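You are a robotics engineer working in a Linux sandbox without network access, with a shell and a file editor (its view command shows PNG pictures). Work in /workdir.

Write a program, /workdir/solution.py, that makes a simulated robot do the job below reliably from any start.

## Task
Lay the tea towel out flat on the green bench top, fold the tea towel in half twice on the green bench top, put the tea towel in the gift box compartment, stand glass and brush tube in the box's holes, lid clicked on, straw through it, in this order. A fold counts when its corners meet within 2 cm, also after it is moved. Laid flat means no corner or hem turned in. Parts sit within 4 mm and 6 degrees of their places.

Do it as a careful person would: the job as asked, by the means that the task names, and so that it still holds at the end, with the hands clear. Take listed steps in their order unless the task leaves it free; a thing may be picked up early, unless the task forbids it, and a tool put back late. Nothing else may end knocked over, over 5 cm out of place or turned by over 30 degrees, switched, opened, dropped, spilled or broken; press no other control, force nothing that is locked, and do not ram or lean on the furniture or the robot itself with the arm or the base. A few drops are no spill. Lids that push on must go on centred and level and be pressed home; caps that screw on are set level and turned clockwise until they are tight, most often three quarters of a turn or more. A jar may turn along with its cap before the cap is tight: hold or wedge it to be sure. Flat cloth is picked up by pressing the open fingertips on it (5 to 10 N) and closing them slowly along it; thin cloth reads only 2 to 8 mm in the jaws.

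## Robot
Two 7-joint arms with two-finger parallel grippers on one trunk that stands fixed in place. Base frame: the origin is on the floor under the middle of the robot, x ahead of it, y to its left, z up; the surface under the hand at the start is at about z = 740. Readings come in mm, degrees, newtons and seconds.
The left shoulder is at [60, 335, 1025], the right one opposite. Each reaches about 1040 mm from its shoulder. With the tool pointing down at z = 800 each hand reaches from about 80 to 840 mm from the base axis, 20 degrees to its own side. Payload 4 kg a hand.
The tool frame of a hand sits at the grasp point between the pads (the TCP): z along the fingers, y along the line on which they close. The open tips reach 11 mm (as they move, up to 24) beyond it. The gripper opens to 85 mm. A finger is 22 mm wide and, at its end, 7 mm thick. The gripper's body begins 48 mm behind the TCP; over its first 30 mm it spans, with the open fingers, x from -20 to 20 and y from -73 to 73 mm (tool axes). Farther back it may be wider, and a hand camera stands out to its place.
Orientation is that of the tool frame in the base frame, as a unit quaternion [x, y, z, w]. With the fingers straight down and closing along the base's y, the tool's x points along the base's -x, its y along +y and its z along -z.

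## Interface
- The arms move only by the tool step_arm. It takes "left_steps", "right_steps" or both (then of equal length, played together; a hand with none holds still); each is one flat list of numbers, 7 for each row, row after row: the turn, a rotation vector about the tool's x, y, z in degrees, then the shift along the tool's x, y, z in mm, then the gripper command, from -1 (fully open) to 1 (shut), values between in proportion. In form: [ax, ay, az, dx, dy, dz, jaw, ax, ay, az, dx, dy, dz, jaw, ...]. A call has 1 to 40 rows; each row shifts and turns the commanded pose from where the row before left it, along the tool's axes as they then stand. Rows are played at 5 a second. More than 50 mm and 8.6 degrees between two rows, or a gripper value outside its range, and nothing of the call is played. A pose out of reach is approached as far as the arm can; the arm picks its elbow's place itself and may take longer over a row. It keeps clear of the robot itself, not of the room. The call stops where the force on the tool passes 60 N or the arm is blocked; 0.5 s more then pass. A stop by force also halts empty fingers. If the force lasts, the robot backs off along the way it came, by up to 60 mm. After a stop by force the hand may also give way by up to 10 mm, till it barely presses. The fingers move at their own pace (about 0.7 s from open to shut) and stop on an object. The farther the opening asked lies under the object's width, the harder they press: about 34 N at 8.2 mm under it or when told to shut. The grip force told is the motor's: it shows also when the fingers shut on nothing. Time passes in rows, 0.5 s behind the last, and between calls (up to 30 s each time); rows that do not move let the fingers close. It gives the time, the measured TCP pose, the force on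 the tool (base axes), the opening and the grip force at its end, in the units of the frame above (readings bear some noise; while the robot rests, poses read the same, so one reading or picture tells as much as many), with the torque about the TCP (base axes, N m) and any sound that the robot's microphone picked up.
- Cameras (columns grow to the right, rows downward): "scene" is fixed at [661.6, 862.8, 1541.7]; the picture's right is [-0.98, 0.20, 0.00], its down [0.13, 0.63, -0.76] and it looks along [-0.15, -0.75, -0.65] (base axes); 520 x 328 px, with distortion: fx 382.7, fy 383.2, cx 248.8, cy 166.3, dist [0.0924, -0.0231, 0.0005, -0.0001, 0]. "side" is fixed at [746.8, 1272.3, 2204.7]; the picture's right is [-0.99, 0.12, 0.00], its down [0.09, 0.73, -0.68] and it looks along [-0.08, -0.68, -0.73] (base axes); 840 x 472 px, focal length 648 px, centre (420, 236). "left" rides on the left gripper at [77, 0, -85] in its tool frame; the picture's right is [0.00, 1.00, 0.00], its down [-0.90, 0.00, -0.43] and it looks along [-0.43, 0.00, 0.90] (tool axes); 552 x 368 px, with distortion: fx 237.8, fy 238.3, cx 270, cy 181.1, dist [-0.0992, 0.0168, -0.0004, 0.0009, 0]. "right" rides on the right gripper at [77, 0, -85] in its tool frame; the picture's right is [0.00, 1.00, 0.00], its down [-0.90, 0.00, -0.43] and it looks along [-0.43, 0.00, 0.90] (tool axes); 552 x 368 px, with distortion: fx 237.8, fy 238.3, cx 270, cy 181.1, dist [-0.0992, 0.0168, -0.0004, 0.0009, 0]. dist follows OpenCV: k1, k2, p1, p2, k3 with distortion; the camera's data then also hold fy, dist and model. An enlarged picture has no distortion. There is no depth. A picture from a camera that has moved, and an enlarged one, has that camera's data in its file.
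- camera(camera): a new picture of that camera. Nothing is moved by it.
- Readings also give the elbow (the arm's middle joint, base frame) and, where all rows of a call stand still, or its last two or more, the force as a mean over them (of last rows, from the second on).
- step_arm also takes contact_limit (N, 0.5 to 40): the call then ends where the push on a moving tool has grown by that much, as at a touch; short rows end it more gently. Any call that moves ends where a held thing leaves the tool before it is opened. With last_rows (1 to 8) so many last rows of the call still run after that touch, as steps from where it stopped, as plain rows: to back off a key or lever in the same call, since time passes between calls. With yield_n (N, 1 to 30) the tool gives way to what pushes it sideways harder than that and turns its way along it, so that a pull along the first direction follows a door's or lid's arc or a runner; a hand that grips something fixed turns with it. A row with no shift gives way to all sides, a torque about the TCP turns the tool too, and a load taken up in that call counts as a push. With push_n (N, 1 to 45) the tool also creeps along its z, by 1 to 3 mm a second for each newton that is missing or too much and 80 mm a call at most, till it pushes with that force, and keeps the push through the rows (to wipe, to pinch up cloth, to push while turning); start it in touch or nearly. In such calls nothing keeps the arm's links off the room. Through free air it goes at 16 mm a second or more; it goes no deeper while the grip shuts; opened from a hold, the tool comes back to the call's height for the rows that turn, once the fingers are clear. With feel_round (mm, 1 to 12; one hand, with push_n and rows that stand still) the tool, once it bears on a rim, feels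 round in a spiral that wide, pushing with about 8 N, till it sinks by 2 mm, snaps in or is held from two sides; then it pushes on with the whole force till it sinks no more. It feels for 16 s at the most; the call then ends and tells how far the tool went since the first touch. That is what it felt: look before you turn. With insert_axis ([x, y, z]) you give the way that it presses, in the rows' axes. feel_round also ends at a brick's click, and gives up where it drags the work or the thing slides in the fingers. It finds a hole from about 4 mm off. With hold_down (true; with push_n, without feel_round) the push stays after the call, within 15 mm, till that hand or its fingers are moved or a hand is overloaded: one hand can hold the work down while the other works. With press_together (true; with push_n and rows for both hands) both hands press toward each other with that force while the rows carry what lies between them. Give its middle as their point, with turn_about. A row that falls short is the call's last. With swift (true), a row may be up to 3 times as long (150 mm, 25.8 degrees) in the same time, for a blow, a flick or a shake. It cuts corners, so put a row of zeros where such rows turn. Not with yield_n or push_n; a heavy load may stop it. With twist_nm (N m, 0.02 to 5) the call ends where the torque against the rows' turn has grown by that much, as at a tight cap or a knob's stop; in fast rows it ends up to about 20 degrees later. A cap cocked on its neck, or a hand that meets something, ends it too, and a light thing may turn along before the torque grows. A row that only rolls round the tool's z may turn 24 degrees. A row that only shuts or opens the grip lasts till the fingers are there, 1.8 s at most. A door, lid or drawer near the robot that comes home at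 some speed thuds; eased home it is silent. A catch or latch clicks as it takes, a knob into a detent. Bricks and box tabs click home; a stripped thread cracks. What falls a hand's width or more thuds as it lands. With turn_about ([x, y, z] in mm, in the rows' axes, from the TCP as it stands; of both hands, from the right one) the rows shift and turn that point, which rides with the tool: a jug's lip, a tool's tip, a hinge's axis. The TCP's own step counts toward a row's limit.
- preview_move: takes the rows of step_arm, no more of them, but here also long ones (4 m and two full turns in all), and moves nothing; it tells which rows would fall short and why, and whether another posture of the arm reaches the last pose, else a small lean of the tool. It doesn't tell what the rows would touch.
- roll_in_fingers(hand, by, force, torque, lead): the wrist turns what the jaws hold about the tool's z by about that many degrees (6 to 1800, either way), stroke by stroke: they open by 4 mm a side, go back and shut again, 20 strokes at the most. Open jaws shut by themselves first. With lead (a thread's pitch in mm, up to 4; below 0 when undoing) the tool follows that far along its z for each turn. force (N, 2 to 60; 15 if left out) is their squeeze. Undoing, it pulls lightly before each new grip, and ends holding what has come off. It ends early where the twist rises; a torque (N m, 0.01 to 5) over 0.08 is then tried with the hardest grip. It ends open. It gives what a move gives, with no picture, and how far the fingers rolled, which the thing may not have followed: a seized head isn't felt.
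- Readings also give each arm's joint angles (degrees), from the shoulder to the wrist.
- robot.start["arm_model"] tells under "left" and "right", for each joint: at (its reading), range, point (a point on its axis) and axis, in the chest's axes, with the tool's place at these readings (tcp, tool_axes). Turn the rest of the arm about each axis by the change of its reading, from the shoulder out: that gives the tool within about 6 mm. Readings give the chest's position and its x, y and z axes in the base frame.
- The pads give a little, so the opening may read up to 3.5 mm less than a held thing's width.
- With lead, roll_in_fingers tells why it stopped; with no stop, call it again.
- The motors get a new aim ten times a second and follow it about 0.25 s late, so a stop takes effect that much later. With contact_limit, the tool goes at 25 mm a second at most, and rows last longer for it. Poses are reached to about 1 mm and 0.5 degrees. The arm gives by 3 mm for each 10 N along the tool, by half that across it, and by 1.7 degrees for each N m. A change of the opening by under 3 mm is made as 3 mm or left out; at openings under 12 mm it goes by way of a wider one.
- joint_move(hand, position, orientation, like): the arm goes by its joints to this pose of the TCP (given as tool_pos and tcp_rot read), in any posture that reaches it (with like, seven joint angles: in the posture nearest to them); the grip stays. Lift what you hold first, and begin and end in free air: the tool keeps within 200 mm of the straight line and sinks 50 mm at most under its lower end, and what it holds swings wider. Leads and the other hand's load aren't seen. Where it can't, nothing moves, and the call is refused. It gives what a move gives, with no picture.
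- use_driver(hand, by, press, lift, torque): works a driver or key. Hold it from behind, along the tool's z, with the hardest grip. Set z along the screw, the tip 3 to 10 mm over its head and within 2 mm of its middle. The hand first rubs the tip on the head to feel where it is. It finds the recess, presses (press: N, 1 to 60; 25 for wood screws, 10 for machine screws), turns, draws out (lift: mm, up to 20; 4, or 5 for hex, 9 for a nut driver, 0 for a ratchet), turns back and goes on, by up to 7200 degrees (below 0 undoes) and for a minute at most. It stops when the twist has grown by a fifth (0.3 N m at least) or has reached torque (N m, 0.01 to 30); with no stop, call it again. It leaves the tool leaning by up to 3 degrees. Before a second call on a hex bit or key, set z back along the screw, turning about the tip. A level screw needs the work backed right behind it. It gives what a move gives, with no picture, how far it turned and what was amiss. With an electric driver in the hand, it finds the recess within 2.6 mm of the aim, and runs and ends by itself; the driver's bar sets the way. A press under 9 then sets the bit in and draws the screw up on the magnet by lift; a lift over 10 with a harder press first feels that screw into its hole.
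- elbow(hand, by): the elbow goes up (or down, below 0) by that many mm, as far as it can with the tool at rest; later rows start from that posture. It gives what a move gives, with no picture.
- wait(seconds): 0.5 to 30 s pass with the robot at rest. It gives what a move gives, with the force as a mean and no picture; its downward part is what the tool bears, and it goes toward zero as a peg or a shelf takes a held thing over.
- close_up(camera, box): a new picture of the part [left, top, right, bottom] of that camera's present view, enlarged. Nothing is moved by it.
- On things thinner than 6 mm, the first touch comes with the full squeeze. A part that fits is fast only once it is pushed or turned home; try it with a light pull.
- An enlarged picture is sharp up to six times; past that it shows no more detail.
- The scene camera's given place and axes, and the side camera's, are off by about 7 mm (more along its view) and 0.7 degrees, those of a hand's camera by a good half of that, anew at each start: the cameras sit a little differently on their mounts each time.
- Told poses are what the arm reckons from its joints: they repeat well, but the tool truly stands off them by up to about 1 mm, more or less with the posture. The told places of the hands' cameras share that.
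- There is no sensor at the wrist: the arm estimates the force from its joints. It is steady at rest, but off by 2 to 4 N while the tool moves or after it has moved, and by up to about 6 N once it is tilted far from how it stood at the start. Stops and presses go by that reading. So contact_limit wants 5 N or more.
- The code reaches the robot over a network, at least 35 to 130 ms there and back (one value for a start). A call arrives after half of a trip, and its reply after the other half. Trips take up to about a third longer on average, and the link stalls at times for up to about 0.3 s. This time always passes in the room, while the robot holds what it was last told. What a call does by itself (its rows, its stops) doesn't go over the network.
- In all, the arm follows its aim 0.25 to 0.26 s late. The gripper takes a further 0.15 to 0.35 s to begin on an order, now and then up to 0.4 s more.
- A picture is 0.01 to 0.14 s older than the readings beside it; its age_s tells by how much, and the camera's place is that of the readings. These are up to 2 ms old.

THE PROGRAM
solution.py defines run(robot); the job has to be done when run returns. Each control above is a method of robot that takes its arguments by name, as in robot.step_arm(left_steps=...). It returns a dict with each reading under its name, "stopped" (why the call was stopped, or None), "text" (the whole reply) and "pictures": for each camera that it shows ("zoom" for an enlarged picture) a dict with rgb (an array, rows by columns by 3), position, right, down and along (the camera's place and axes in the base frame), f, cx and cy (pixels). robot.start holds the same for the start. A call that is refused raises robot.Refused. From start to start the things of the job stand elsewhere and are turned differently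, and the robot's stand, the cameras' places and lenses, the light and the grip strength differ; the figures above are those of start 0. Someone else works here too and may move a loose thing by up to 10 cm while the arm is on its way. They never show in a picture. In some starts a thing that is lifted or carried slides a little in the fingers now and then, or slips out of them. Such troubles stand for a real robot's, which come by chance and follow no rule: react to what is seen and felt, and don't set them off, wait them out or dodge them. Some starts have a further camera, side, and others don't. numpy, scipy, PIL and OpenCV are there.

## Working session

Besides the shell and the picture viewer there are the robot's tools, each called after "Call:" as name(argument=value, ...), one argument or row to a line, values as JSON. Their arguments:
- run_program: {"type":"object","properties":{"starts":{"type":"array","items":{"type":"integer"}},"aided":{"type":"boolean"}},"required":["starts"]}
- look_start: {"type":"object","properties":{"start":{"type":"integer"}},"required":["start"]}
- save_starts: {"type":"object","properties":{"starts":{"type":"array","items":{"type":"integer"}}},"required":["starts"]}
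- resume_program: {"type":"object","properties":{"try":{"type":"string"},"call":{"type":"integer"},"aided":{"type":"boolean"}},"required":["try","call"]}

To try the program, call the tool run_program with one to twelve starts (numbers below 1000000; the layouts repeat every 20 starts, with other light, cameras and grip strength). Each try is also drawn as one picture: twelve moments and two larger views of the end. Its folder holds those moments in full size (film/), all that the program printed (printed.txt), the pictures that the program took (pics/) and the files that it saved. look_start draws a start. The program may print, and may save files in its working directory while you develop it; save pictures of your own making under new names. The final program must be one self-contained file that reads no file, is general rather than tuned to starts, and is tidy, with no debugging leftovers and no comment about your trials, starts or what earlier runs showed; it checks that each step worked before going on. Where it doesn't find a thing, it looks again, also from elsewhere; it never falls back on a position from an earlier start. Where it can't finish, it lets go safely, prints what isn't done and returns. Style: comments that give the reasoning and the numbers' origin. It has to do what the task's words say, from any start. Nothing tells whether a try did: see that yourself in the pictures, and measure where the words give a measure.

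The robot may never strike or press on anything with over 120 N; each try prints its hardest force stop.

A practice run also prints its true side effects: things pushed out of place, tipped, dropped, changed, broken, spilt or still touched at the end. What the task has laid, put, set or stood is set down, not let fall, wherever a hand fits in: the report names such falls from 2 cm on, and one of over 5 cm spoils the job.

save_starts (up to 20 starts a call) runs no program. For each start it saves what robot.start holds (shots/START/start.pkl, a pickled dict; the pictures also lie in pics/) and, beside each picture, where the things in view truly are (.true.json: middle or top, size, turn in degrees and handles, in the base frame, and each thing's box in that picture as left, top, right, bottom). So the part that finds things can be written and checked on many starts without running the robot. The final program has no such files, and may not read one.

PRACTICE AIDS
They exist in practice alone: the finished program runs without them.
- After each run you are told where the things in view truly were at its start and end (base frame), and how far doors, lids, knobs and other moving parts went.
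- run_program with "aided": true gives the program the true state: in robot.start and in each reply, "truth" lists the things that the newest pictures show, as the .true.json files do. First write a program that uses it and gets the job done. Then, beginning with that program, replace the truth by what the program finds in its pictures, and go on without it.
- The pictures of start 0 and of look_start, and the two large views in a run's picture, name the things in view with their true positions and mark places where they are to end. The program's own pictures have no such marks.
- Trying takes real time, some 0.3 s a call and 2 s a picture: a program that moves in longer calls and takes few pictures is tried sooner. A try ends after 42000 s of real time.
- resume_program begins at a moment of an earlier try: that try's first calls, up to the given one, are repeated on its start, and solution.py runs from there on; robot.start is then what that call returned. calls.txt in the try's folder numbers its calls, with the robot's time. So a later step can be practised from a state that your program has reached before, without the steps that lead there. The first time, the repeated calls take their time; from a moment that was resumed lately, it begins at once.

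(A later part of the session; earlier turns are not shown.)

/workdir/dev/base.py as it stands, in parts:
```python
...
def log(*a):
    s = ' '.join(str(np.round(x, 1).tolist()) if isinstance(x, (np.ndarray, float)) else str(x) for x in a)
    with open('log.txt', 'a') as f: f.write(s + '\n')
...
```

```bash
cd /workdir; cat > dev/sum4.sh <<'E'
B=$(ls -d runs/* | tail -1 | cut -c1-8); for d in $(ls -dv ${B}_*); do head -1 $d/log.txt | tr -d "',{}:"; grep -E 'PINCH|LOST|FOLD|AGAIN|SHORT' $d/log.txt | awk '/PINCH/{printf "%s.%s %s F%d/%d w%s>%s/%d %ss | ", $2, substr($3,1,1), $4, $10,$11,$13,$16,$17,$19; next}{printf "%s | ", substr($0,1,60)}'; echo; done
E
bash dev/sum4.sh
```

```text
layout 0 W 50 step 9 wig 0 press 2.6 ease 0 ins 18 rel 6
first.l OK F5/6 w1.5>1.5/34 3.4s | tip.r OK F4/3 w2.4>2.4/7 7.8s | third.l OK F8/9 w4.4>3.2/6 8.3s | near.l OK F7/9 w2.0>2.0/33 4.4s | near.r OK F8/6 w1.2>1.2/33 4.4s | fold1.l OK F8/8 w3.2>2.7/3 7.8s | fold1.r OK F4/4 w3.2>2.7/3 7.8s | FOLD1 8.5 10.8 | fold2.l OK F10/12 w4.8>2.7/34 8.0s | FOLD2 [19, 53, 41, 46, 63, 76] | carry.l OK F12/12 w6.5>2.4/34 7.9s | AGAIN [29, 134, 108, 40, 58, 164] | 
layout 1 W 64 step 5 wig 0.7 press 2.6 ease 0 ins 18 rel 6
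first.l OK F8/5 w2.2>2.2/22 3.6s | tip.r OK F8/7 w3.6>2.2/21 8.3s | third.l OK F8/6 w2.9>1.4/22 8.1s | near.l OK F11/14 w4.7>2.2/21 8.2s | near.r OK F8/6 w2.5>2.5/21 8.2s | fold1.l OK F8/7 w4.0>2.5/21 8.2s | fold1.r OK F8/10 w1.4>1.4/21 8.2s | FOLD1 6.4 18.9 | fold2.l OK F12/12 w12.2>11.9/18 3.7s | FOLD2 [69, 139, 77, 83, 74, 90] | carry.l OK F12/13 w6.5>2.9/21 8.0s | AGAIN [101, 76, 55, 43, 87, 42] | 
layout 2 W 50 step 60 wig 0 press 2.6 ease 2 ins 18 rel 6
first.l OK F6/0 w2.0>2.0/35 2.1s | tip.r OK F4/3 w5.2>3.6/36 2.3s | third.l OK F9/6 w12.0>2.4/36 1.4s | near.l OK F8/8 w4.0>3.2/35 2.6s | near.r OK F5/3 w2.8>2.8/5 2.6s | fold1.l OK F12/6 w6.0>2.0/35 1.4s | fold1.r MISS F6/5 w0.0>0.0/25 1.4s | fold1.r OK F5/3 w1.6>1.6/34 1.9s | FOLD1 70.8 40.5 | fold2.l OK F10/7 w4.8>3.6/35 1.5s | FOLD2 [87, 45, 45, 37, 59, 36] | carry.l OK F12/9 w4.8>3.6/36 1.6s | AGAIN [73, 132, 66, 126, 106, 88] | 
layout 3 W 64 step 9 wig 0 press 2.6 ease 2 ins 18 rel -1
first.l OK F5/2 w2.3>2.3/12 7.9s | tip.r OK F5/2 w1.7>1.7/33 7.8s | third.l OK F5/2 w2.9>2.9/3 3.3s | near.l MISS F6/1 w0.0>0.0/27 3.9s | near.r OK F5/3 w2.9>2.9/3 3.9s | near.l OK F4/3 w2.9>2.9/5 3.4s | fold1.l OK F9/5 w3.2>3.2/7 4.9s | fold1.r OK F7/1 w2.3>2.0/6 4.9s | FOLD1 136.6 130.0 | fold2.l OK F12/11 w6.4>4.1/33 3.0s | FOLD2 [46, 74, 37, 4, 50, 78] | carry.l OK F11/9 w3.5>3.5/34 4.3s | AGAIN [47, 70, 117, 72, 80, 115] | 
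layout 4 W 50 step 5 wig 0.7 press 2.6 ease 0 ins 18 rel -1
first.l OK F4/4 w2.1>2.1/7 7.7s | tip.r OK F4/6 w2.3>2.3/4 8.3s | third.l OK F9/8 w2.7>2.3/7 7.7s | near.l OK F9/9 w2.7>2.7/8 7.8s | near.r MISS F7/5 w0.8>0.4/0 7.8s | near.r OK F5/4 w2.7>2.7/5 8.1s | fold1.l OK F12/11 w2.3>2.3/11 3.5s | fold1.r MISS F4/4 w0.0>0.0/27 3.5s | fold1.r MISS F6/7 w0.0>0.0/27 3.7s | fold1.r MISS F4/5 w0.0>0.0/27 3.7s | LOST no grip fold1 | 
layout 5 W 64 step 60 wig 0 press 2.6 ease 0 ins 18 rel -1
first.l OK F6/5 w1.7>1.7/35 2.6s | tip.r OK F4/5 w2.1>2.1/34 2.6s | third.l OK F7/7 w2.3>2.3/34 3.2s | near.l OK F7/6 w6.3>3.1/34 2.7s | near.r OK F6/0 w2.1>2.1/33 2.7s | fold1.l MISS F8/10 w0.0>0.0/28 3.4s | fold1.r OK F7/8 w3.6>3.6/34 3.4s | fold1.l OK F6/8 w1.3>1.3/34 2.4s | FOLD1 59.4 129.2 | fold2.l OK F15/10 w3.6>3.1/34 3.1s | FOLD2 [50, 36, 83, 75, 53, 90] | carry.l OK F11/13 w7.6>6.3/10 6.2s | AGAIN [37, 38, 50, 95, 64, 82] | 
layout 6 W 50 step 9 wig 0 press 2.6 ease 2 ins 25 rel 6
first.l OK F6/2 w3.8>3.8/13 2.8s | tip.r MISS F4/3 w0.7>0.7/35 3.0s | tip.r OK F5/3 w3.5>3.1/5 3.5s | third.l MISS F10/5 w0.7>0.7/0 3.4s | third.l OK F9/4 w2.8>2.8/36 2.9s | near.l OK F9/7 w2.8>2.8/14 3.7s | near.r OK F5/2 w6.3>6.3/11 3.7s | fold1.l OK F11/6 w2.8>2.8/6 2.8s | fold1.r OK F6/3 w2.1>2.1/36 2.8s | FOLD1 8.1 71.0 | fold2.l OK F11/7 w4.5>4.5/35 3.5s | FOLD2 [8, 114, 118, 119, 126, 63] | carry.l OK F11/10 w11.9>11.2/30 2.9s | AGAIN [77, 91, 100, 105, 180, 148] | 
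layout 7 W 64 step 5 wig 0.7 press 2.6 ease 2 ins 25 rel 6
first.l OK F4/2 w3.6>3.6/10 3.2s | tip.r OK F5/2 w3.6>3.2/32 3.7s | third.l OK F8/5 w4.3>4.1/9 3.2s | near.l OK F7/3 w3.2>3.2/8 3.3s | near.r OK F6/5 w3.6>2.8/32 3.3s | fold1.l MISS F6/5 w0.0>0.0/26 3.2s | fold1.r OK F6/3 w2.4>2.4/3 3.2s | fold1.l OK F7/7 w3.6>1.5/33 3.6s | FOLD1 50.5 218.8 | fold2.l MISS F7/4 w0.0>0.0/26 3.2s | fold2.l OK F10/7 w2.4>2.0/5 3.6s | FOLD2 [37, 201, 238, 209, 232, 207] | carry.l OK F12/7 w4.8>3.6/3 3.2s | AGAIN [28, 177, 204, 196, 212, 132] | 
layout 8 W 50 step 60 wig 0 press 2.6 ease 0 ins 25 rel 6
first.l OK F7/6 w2.0>2.0/8 6.2s | tip.r OK F5/5 w2.4>2.4/27 2.2s | third.l OK F8/10 w2.4>2.4/27 3.2s | near.l OK F12/12 w2.4>2.4/10 6.3s | near.r MISS F7/5 w0.0>0.0/22 6.3s | near.r OK F6/4 w4.0>3.3/3 6.6s | fold1.l OK F13/10 w3.3>2.4/27 6.3s | fold1.r OK F6/8 w2.4>2.4/28 6.3s | FOLD1 5.7 17.7 | fold2.l OK F9/9 w4.4>4.4/27 3.4s | FOLD2 [11, 27, 25, 22, 31, 38] | carry.l OK F11/11 w6.8>4.8/28 2.6s | AGAIN [7, 88, 81, 25, 32, 109] | 
layout 9 W 64 step 9 wig 0 press 2.6 ease 0 ins 25 rel -1
first.l OK F4/4 w2.4>2.4/3 7.7s | tip.r OK F5/4 w2.7>2.7/2 13.0s | third.l OK F9/10 w3.9>2.4/23 8.0s | near.l OK F8/11 w6.3>2.4/24 8.4s | near.r OK F6/5 w3.9>3.3/3 8.4s | fold1.l OK F8/8 w4.8>2.7/23 8.9s | fold1.r OK F7/5 w2.7>2.7/5 8.9s | FOLD1 26.2 10.9 | fold2.l OK F9/12 w3.3>3.3/24 4.2s | FOLD2 [18, 29, 48, 28, 45, 11] | carry.l OK F12/12 w15.3>14.7/22 3.8s | AGAIN [47, 54, 84, 39, 75, 17] | 
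layout 10 W 50 step 5 wig 0.7 press 2.6 ease 2 ins 25 rel -1
first.l OK F6/0 w2.1>2.1/42 2.8s | tip.r OK F4/5 w3.8>2.4/7 3.0s | third.l MISS F8/1 w0.0>0.0/0 2.8s | third.l OK F9/5 w2.8>2.4/7 3.6s | near.l OK F11/6 w4.5>4.5/13 3.3s | near.r OK F4/2 w2.1>2.1/41 3.3s | fold1.l OK F12/5 w2.4>2.4/7 2.7s | fold1.r MISS F3/0 w0.0>0.0/34 2.7s | fold1.r MISS F6/3 w0.0>0.0/34 3.2s | fold1.r MISS F6/3 w0.0>0.0/34 3.6s | LOST no grip fold1 | 
layout 11 W 64 step 60 wig 0 press 2.6 ease 2 ins 25 rel -1
first.l OK F7/2 w2.3>2.3/31 1.4s | tip.r OK F3/2 w4.9>4.9/31 2.0s | third.l OK F12/7 w2.3>2.3/32 2.0s | near.l OK F11/7 w3.5>3.5/31 2.0s | near.r OK F3/0 w2.3>2.3/32 2.0s | fold1.l OK F15/10 w6.7>2.0/31 1.8s | fold1.r MISS F4/2 w0.0>0.0/23 1.8s | fold1.r MISS F5/1 w0.0>0.0/25 1.4s | fold1.r OK F4/2 w1.7>1.7/31 1.4s | FOLD1 112.5 146.5 | fold2.l OK F11/10 w3.5>2.3/7 1.8s | FOLD2 [124, 87, 56, 100, 64, 42] | carry.l OK F12/12 w5.2>3.2/31 1.9s | AGAIN [53, 29, 28, 61, 102, 79] | 
```

```bash
cd /workdir && ls && cat dev/base.py
```

```text
__pycache__
dev
pics
runs
shots
solution.py
start0
v
import numpy as np, cv2, pickle, time
from scipy.spatial.transform import Rotation as Rot
T0 = time.time()
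LOG = []
def log(*a):
    s = ' '.join(str(np.round(x, 1).tolist()) if isinstance(x, (np.ndarray, float)) else str(x) for x in a)
    with open('log.txt', 'a') as f: f.write(s + '\n')
SH = {'left': np.array([60., 335, 1025]), 'right': np.array([60., -335, 1025])}
def orient(yaw, lx=0, ly=0):
    return Rot.from_rotvec([ly, -lx, 0], degrees=True) * Rot.from_euler('z', yaw, degrees=True) * Rot.from_quat([0, 1, 0, 0])
def unit(v): v = np.asarray(v, float); return v / (np.linalg.norm(v) + 1e-9)
def dirv(a): return np.array([np.cos(np.radians(a)), np.sin(np.radians(a))])
def ang(v): return np.degrees(np.arctan2(v[1], v[0]))
def tip(w):
    s = (w / 2 - 5.5) / 57.15
    return 24 - 57.15 * (1 - np.sqrt(1 - s * s))
def jw(w): return float(np.clip(1 - 2 * w / 85, -1, 1))
def lean_for(h, p, d=None, least=0, reach=705):
    p = np.asarray(p, float)
    d = unit((p - SH[h])[:2]) if d is None else unit(d)
    best = (1e9, 0)
    for t in range(least, 70):
        w = p - 309.5 * orient(0, *(t * d)).apply([0, 0, 1])
        r = np.linalg.norm(w - SH[h])
        if r < reach: return t * d
        best = min(best, (r, t))
    return best[1] * d
def aim(h, p, yaw, d=None, least=0, w=None):
    return np.array([*p, yaw, *lean_for(h, p, d, least), np.nan if w is None else w], float)

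class Arms:
    """aim: x y z yaw lx ly width"""
    def __init__(s, robot):
        s.r = robot; s.last = robot.start; s.cmd = {}; s.at = {}
        for h in SH:
            s.at[h] = np.array([0, 0, 0, 0, 0, 0, s.last[h + '_gripper_width']], float)
            if s.at[h][6] < 10: s.at[h][6] = 0
            s.sync(h)
            q = s.last[h + '_joint angles']
            s.at[h][3] = s.near(s.at[h][3], 150 - q[6] + 20 if h == 'left' else -150 + q[6] + 20)
    @staticmethod
    def near(a, b): return b + (a - b + 180) % 360 - 180
    def pos(s, h): return np.array(s.last[h + '_tool_pos'], float)
    def rot(s, h): return Rot.from_quat(s.last[h + '_tcp_rot'])
    def sync(s, h):
        R = s.rot(h); z = R.apply([0, 0, 1])
        l = unit(z[:2]) * np.degrees(np.arccos(np.clip(-z[2], -1, 1)))
        y = (R * orient(0).inv()); y = Rot.from_rotvec([l[1], -l[0], 0], degrees=True).inv() * y
        s.at[h] = np.array([*s.pos(h), s.near(y.as_rotvec(degrees=True)[2], s.at[h][3]), *l, s.at[h][6]])
    def move(s, v=45, hold=0, keep=False, **kw):
        paths = {h: np.atleast_2d(np.array(kw.pop(h), float)) for h in SH if h in kw}
        rows = {h: [s.at[h]] for h in paths}
        for k in range(max(len(P) for P in paths.values())):
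            goal = {h: np.where(np.isnan(P[min(k, len(P) - 1)]), rows[h][-1], P[min(k, len(P) - 1)]) for h, P in paths.items()}
            vk = v[k] if np.ndim(v) else v
            n = 1
            for h, g in goal.items():
                d = g - rows[h][-1]
                n = max(n, np.linalg.norm(d[:3]) / vk, np.linalg.norm(d[3:6]) / 8.0)
            n = int(np.ceil(n - 1e-6))
            for h, g in goal.items():
                a = rows[h][-1]
                rows[h] += [a + (g - a) * i / n for i in range(1, n + 1)]
        for h in rows: rows[h] += [rows[h][-1]] * hold
        N = len(rows[h]) - 1
        for a in range(0, N, 40):
            args = {}
            for h, P in rows.items():
                out = []
                for p, q in zip(P[a:a + 40], P[a + 1:a + 41]):
                    Ri = orient(*p[3:6]).inv()
                    out += [*(Ri * orient(*q[3:6])).as_rotvec(degrees=True), *Ri.apply(q[:3] - p[:3]), jw(q[6])]
                args[h + '_steps'] = [float(x) for x in out]; s.at[h] = q.copy()
            s.last = s.r.step_arm(**args, **kw)
            if s.last['stopped']:
                log('  STOP', s.last['stopped'][:120]); break
        for h in rows:
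            e = np.linalg.norm(s.pos(h) - s.at[h][:3])
            if e > 12 and not s.last['stopped']: log('  SHORT', h, e, s.last['text'][-300:].replace('\n', ' | '))
            if s.last['stopped'] or 'push_n' in kw or not keep or e > 12: s.sync(h)
        return s.last
    def rep(s, tag, *hs):
        r = s.last
        log(tag, 't', r['time_s'], 'real %.0f' % (time.time() - T0))
        for h in hs: log('     ', h, r[h + '_tool_pos'], 'F', r[h + '_wrist_force'], 'w', r[h + '_gripper_width'], r[h + '_grasp_force'], 'q', [int(x) for x in r[h + '_joint angles']])
def truth(r):
    return {t['name']: t for t in r.get('truth', [])}
def tw(r):
    t = truth(r).get('tea towel')
    if t:
        c = np.array(t['own_corners'])
        log('   towel', c.astype(int).tolist(), 'open', t['lies_open'], 'top', t['top_z'], 'sides', [int(np.linalg.norm(c[i] - c[(i + 1) % 4])) for i in range(4)], 'diag', int(np.linalg.norm(c[0] - c[2])), int(np.linalg.norm(c[1] - c[3])))
        return c
BOXES = [[531, -40], [588, -17], [623, 77], [609, 68], [641, 29], [576, 6], [565, 40], [582, -35], [674, 14], [549, 41], [539, -145], [609, 45], [557, -10], [575, 54], [580, 7], [588, 94], [549, 87], [567, -2], [568, -12], [576, 83]]
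def layout(T): return int(np.argmin(np.linalg.norm(np.array(BOXES) - T['gift box']['centre'][:2], axis=1)))

N = np.nan
def rel(A, h, dx=0, dy=0, dz=0, w=N):
    a = A.at[h].copy(); a[:3] += [dx, dy, dz]; a[6] = w
    return a
def project(pic, P):
    d = np.atleast_2d(P) - pic['position']
    x, y = d @ pic['right'] / (d @ pic['along']), d @ pic['down'] / (d @ pic['along'])
    k = pic.get('dist', np.zeros(5)); r2 = x * x + y * y; g = 1 + k[0] * r2 + k[1] * r2 * r2
    return np.stack([pic['cx'] + pic['f'] * x * g, pic['cy'] + pic.get('fy', pic['f']) * y * g], -1)
def campic(A, h):
    R = A.rot(h)
    return dict(position=A.pos(h) + R.apply([77, 0, -85]), right=R.apply([0, 1, 0]), down=R.apply([-.9023, 0, -.4312]), along=R.apply([-.4312, 0, .9023]), f=237.8, cx=270, cy=181.1, dist=[-.0992, .0168])
def zoom(A, h, P, half=60):
    pic = campic(A, h); u, v = project(pic, P)[0]; s = max(46, 237.8 * half / np.linalg.norm(np.array(P) - pic['position']))
    u = np.clip(u, s, 551 - s); v = np.clip(v, s * 2 / 3, 367 - s * 2 / 3)
    return A.r.close_up(camera=h, box=[int(u - s), int(v - s * 2 / 3), int(u + s), int(v + s * 2 / 3)])
def save(name, r):
    p = list(r['pictures'].values())[0]
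    cv2.imwrite(name + '.jpg', p['rgb'][:, :, ::-1]); return r
def top(A, c, z=1080):
    A.move(left=[c[0] + 34, c[1], z, 180, 25.5, 0, 85])
    return tw(A.r.camera(camera='left'))
def side(A):
    return tw(A.r.camera(camera='side'))
```

```bash
cd /workdir && cat dev/exp4.py && cat dev/mont.py && ls runs | tail -15 && ls runs/007_start0
```

```text
class Lost(Exception): pass
CFG = {}
def mv(A, **kw):
    r = A.move(**kw)
    if r['stopped']: raise Lost(r['stopped'])
    return r
def low_aim(h, g, yaw, d, w, dz=0):
    a = aim(h, [*g, 765], yaw, d, w=w)
    z = orient(*a[3:6]).apply([0, 0, 1]); t = np.radians(np.linalg.norm(a[4:6]))
    a[:3] = np.array([*g, 740 + dz + 11 * np.sin(t)]) - tip(w) * z
    a[:2] += unit(a[4:6]) * 6 * np.sin(t)
    return a
def pinch(A, spots, w, tag):
    """spots: hand -> (xy, yaw, lean dir)"""
    press = CFG['press']; step = CFG['step']
    L = lambda h, ww, dz: low_aim(h, *spots[h], ww, dz)
    A.move(**{h: L(h, w, 60) for h in spots})
    A.move(v=[30, 5], keep=True, **{h: [L(h, w, 8), L(h, w, -press)] for h in spots}); f0 = {h: A.last[h + '_wrist_force'][2] for h in spots}; t0 = A.last['time_s']
    ws = list(np.linspace(w, 12, int(round((w - 12) / step)) + 1))[1:]
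    P = {}
    for h in spots:
        x = orient(*L(h, w, 0)[3:6]).apply([1, 0, 0]); x[2] = 0
        P[h] = [L(h, ww, -press) + np.r_[x * CFG['wig'] * (-1) ** i, 0, 0, 0, 0] for i, ww in enumerate(ws)] + [L(h, 0, -press + CFG['ease'])]
    A.move(keep=True, hold=2, **P); r1 = A.last
    r2 = A.move(v=12, **{h: L(h, 0, 22) for h in spots})
    ok = {h: r2[h + '_gripper_width'] > 0.8 for h in spots}
    for h in spots: log('PINCH', tag, h, 'OK' if ok[h] else 'MISS', 'W', w, 'lean', int(np.linalg.norm(A.at[h][4:6])), 'F', f0[h], r1[h + '_wrist_force'][2], 'w', r1[h + '_gripper_width'], r1[h + '_grasp_force'], '->', r2[h + '_gripper_width'], r2[h + '_grasp_force'], 'dt', round(r1['time_s'] - t0, 1))
    return ok
def grab(A, find, hands, tag):
    todo = list(hands)
    for k in range(3):
        spots = find(k)
        ok = pinch(A, {h: spots[h] for h in todo}, min(80, CFG['W'] + 10 * k), tag)
        todo = [h for h in todo if not ok[h]]
        if not todo: return
    raise Lost('no grip ' + tag)
def release(A, hs, w=45, dz=None):
    if dz is not None:
        def lowered(h, ww):
            a = A.at[h].copy(); z = orient(*a[3:6]).apply([0, 0, 1]); t = np.radians(np.linalg.norm(a[4:6]))
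            a[2] = 740 + dz + 11 * np.sin(t) - tip(ww) * z[2]; a[6] = ww; return a
        A.move(v=8, keep=True, **{h: lowered(h, 0) for h in hs})
        A.move(hold=1, keep=True, **{h: lowered(h, w) for h in hs})
    else:
        A.move(hold=1, **{h: rel(A, h, w=w) for h in hs})
    A.move(v=[15, 45], **{h: [rel(A, h, dz=30), rel(A, h, dz=90)] for h in hs})
def view_aim(h, c, z, yaw=180, w=85):
    d = -dirv(yaw); R = orient(yaw, *(10 * d))
    return np.array([*(np.array([c[0], c[1], z]) - R.apply([77, 0, -85])), yaw, *(10 * d), w])
NV = [0]
def top(A, c, z, tag, **other):
    A.move(left=view_aim('left', c, z), **other)
    r = A.r.close_up(camera='left', box=[100, 0, 440, 226]); NV[0] += 1
    log(tag, 't', A.last['time_s'], 'real %.0f' % (time.time() - T0))
    c = tw(save(f's{NV[0]:02d}_{tag}', r))
    return c if c is not None else now(A)
def now(A): return np.array(truth(A.r.camera(camera='side'))['tea towel']['own_corners'])
def hands(A, tag): log(tag, [(A.last[h + '_gripper_width'], A.last[h + '_grasp_force'], A.last[h + '_wrist_force'][1]) for h in SH])

def run(robot):
    try: work(robot)
    except Lost as e: log('LOST', e)
    except Exception:
        import traceback; log('LOST crash', traceback.format_exc())
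def work(robot):
    A = Arms(robot); T = truth(robot.start); L = layout(T)
    CFG.update(W=[50, 64][L % 2], step=[9, 5, 60][L % 3], wig=[0, 0.7, 0][L % 3], press=2.6, ease=[0, 2][(L // 2) % 2], ins=[18, 25][(L // 6) % 2], rel=[6, -1][(L // 3) % 2])
    log('layout', L, CFG)
    b = T['gift box']; a = np.radians(b['yaw'])
    y0 = max(230, b['centre'][1] + 150 * abs(np.sin(a)) + 145 * abs(np.cos(a)) + 30); xe = T['green bench top']['top'][0] - 400
    m = np.array(T['tea towel']['centre'])
    c = top(A, m, 1100, 'heap', right=aim('right', [400, -20, 1050], -90, w=85))
    def f(k):
        cc = now(A) if k else c
        d = unit((cc[0] - m)[:2]); return {'left': (cc[0, :2] - (CFG['ins'] + 5 * k) * d, A.near(ang(d) + 180, 200), None)}
    grab(A, f, ['left'], 'first')
    x1 = xe + 150
    mv(A, left=[rel(A, 'left', dz=100), aim('left', [x1, y0 + 40, 1290], 270, least=30)], hold=2)
    mv(A, left=aim('left', [x1, min(y0 + 550, 820), 790], 270), right=view_aim('right', [x1, y0 + 90], 1030, -90))
    c = tw(save('r_tip', robot.camera(camera='right')))
    def f(k):
        cc = now(A) if k else c
        d = unit((cc[2] - cc[0])[:2]); return {'right': (cc[2, :2] - (CFG['ins'] + 5 * k) * d, -90, [0, 1])}
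    grab(A, f, ['right'], 'tip')
    D = np.linalg.norm(A.pos('left')[:2] - A.pos('right')[:2]) + 12; log('D', D)
    ya = y0 + 15
    mv(A, right=[rel(A, 'right', dz=70), aim('right', [xe + 380, ya, 1030], -90, [0, 1])], left=[rel(A, 'left', dz=60), aim('left', [xe + 380, ya + D, 1030], 270)], hold=2); hands(A, 'diag')
    mv(A, v=35, right=aim('right', [xe + 80, ya, 780], -90, [0, 1]), left=aim('left', [xe + 80, ya + D, 780], 270))
    release(A, ['left'])
    c = top(A, [xe + 200, ya + 270], 1170, 'diag')
    def f(k):
        cc = now(A) if k else c
        d = unit(unit((cc[1] - cc[0])[:2]) + unit((cc[1] - cc[2])[:2])); return {'left': (cc[1, :2] - (CFG['ins'] + 5 * k) * d, A.near(ang(d) + 180, 200), None)}
    grab(A, f, ['left'], 'third')
    D = np.linalg.norm(A.pos('left')[:2] - A.pos('right')[:2]) - 3; log('D', D)
    yl = A.near(225, A.at['left'][3])
    mv(A, right=[rel(A, 'right', dz=120), aim('right', [xe + 40, ya, 1070], -90, [0, 1], least=20)], left=[rel(A, 'left', dz=120), aim('left', [xe + 40, ya + D, 1070], yl)], hold=3); hands(A, 'curtain'); now(A)
    mv(A, v=25, right=aim('right', [xe + 385, ya, 778], -90, [0, 1]), left=aim('left', [xe + 385, ya + D, 772], yl)); hands(A, 'laid')
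    release(A, ['left', 'right'])
    away = aim('right', [xe + 150, y0 - 150, 1000], -135, w=85)
    c = top(A, [xe + 250, ya + 200], 1170, 'pass1', right=away)
    # second pass: near corners
    def f(k):
        cc = now(A) if k else c; o = np.argsort(cc[:, 0])[:2]; o = o[np.argsort(cc[o, 1])]; u = unit((cc[o[1]] - cc[o[0]])[:2]); n = np.array([u[1], -u[0]]); i = CFG['ins'] + 5 * k
        return {'right': (cc[o[0], :2] + i * unit(u + n), A.near(ang(u + n) + 180, -135), u + n), 'left': (cc[o[1], :2] + i * unit(n - u), A.near(ang(n - u) + 180, 135), None)}
    grab(A, f, ['left', 'right'], 'near')
    D = np.linalg.norm(A.pos('left')[:2] - A.pos('right')[:2]) - 3; log('D', D)
    mv(A, right=aim('right', [xe + 400, ya, 1070], -135), left=aim('left', [xe + 400, ya + D, 1070], 135), hold=3); hands(A, 'curtain2')
    mv(A, v=25, right=aim('right', [xe + 55, ya, 772], -135), left=aim('left', [xe + 55, ya + D, 772], 135)); hands(A, 'laid')
    release(A, ['left', 'right'], dz=CFG['rel'])
    c = top(A, [xe + 190, ya + 200], 1170, 'pass2', right=away)
    # fold 1: lift at the middle line
    o = np.argsort(c[:, 0]); far = c[o[2:], :2]; far = far[np.argsort(far[:, 1])]; u = unit(far[1] - far[0]); n = np.array([u[1], -u[0]])
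    spots = {'right': (far[0] - 145 * n + 18 * u, -180 + ang(u), u), 'left': (far[1] - 145 * n - 18 * u, 180 + ang(u), None)}
    grab(A, lambda k: spots, ['left', 'right'], 'fold1')
    D = np.linalg.norm(A.pos('left')[:2] - A.pos('right')[:2]) - 2; x = xe + 290
    mv(A, v=25, right=aim('right', [x, ya, 915], -90, [0, 1]), left=aim('left', [x, ya + D, 915], 270), hold=2); hands(A, 'hang1')
    mv(A, v=20, right=aim('right', [x - 200, ya, 774], -90, [0, 1]), left=aim('left', [x - 200, ya + D, 774], 270))
    release(A, ['left', 'right'])
    c = top(A, [xe + 160, ya + 200], 1130, 'fold1', right=aim('right', [400, -150, 1050], -90, w=85))
    log('FOLD1', np.linalg.norm(c[0] - c[1]), np.linalg.norm(c[2] - c[3]))
    # fold 2
    o = np.argsort(c[:, 1]); r0 = c[o[:2], :2].mean(0); l0 = c[o[2:], :2].mean(0); u = unit(l0 - r0); n = np.array([u[1], -u[0]])
    g = (r0 + l0) / 2 - 62 * n
    grab(A, lambda k: {'left': (g, 90 + ang(u), None)}, ['left'], 'fold2')
    mv(A, v=25, left=aim('left', [g[0], g[1] - 100, 985], 180), hold=2); hands(A, 'hang2')
    save('z_hang2', zoom(A, 'left', A.pos('left') - [0, 0, 50], 150)); now(A)
    mv(A, v=20, left=aim('left', [g[0], g[1] + 150, 776], 180))
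    release(A, ['left'])
    c = top(A, [g[0], g[1] + 50], 1030, 'fold2')
    log('FOLD2', [int(np.linalg.norm(c[i] - c[j])) for i in range(4) for j in range(i)])
    g = np.array([g[0], g[1] + 140])
    grab(A, lambda k: {'left': (g, 180, None)}, ['left'], 'carry')
    mv(A, v=25, left=aim('left', [g[0] + 100, g[1] - 250, 985], 180), hold=2); hands(A, 'hang3')
    mv(A, v=20, left=aim('left', [g[0] + 100, g[1], 776], 180))
    release(A, ['left'])
    c = top(A, [g[0] + 100, g[1] - 100], 1030, 'again')
    log('AGAIN', [int(np.linalg.norm(c[i] - c[j])) for i in range(4) for j in range(i)])
import sys, cv2, numpy as np, os
def mont(files, out, cols=3, w=552):
    ims=[]
    for f in files:
        im=cv2.imread(f) if isinstance(f,str) else f
        if im is None: continue
        im=cv2.resize(im,(w,int(im.shape[0]*w/im.shape[1])),interpolation=cv2.INTER_AREA if im.shape[1]>w else cv2.INTER_CUBIC)
        if isinstance(f,str): cv2.putText(im,os.path.basename(f)[:-4],(4,16),0,0.5,(0,255,255),1)
        ims.append(im)
    rows=[]
    for r in range(0,len(ims),cols):
        R=ims[r:r+cols]; h=max(i.shape[0] for i in R)
        R=[np.pad(i,((0,h-i.shape[0]),(0,0),(0,0))) for i in R]+[np.zeros((h,w,3),np.uint8)]*(cols-len(R))
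        rows.append(np.hstack(R))
    cv2.imwrite(out,np.vstack(rows))
if __name__=='__main__':
    mont(sys.argv[4:],sys.argv[1],int(sys.argv[2]),int(sys.argv[3]))
006_start7
006_start8
006_start9
007_start0
007_start1
007_start10
007_start11
007_start2
007_start3
007_start4
007_start5
007_start6
007_start7
007_start8
007_start9
calls.txt
film
film.png
log.txt
pics
printed.txt
r_tip.jpg
s01_heap.jpg
s02_diag.jpg
s03_pass1.jpg
s04_pass2.jpg
s05_fold1.jpg
s06_fold2.jpg
s07_again.jpg
solution.py
z_hang2.jpg
```

```bash
cd /workdir && python3 dev/mont.py v/m.png 4 400 $(for i in 0 1 2 3 4 5 6 7 8 9 10 11; do cp runs/007_start$i/s04_pass2.jpg v/p2_$i.jpg 2>/dev/null && echo v/p2_$i.jpg; done) && python3 dev/mont.py v/m2.png 4 400 $(for i in 0 1 2 3 4 5 6 7 8 9 10 11; do cp runs/007_start$i/s03_pass1.jpg v/p1_$i.jpg 2>/dev/null && echo v/p1_$i.jpg; done)
```

```text
(no output)
```

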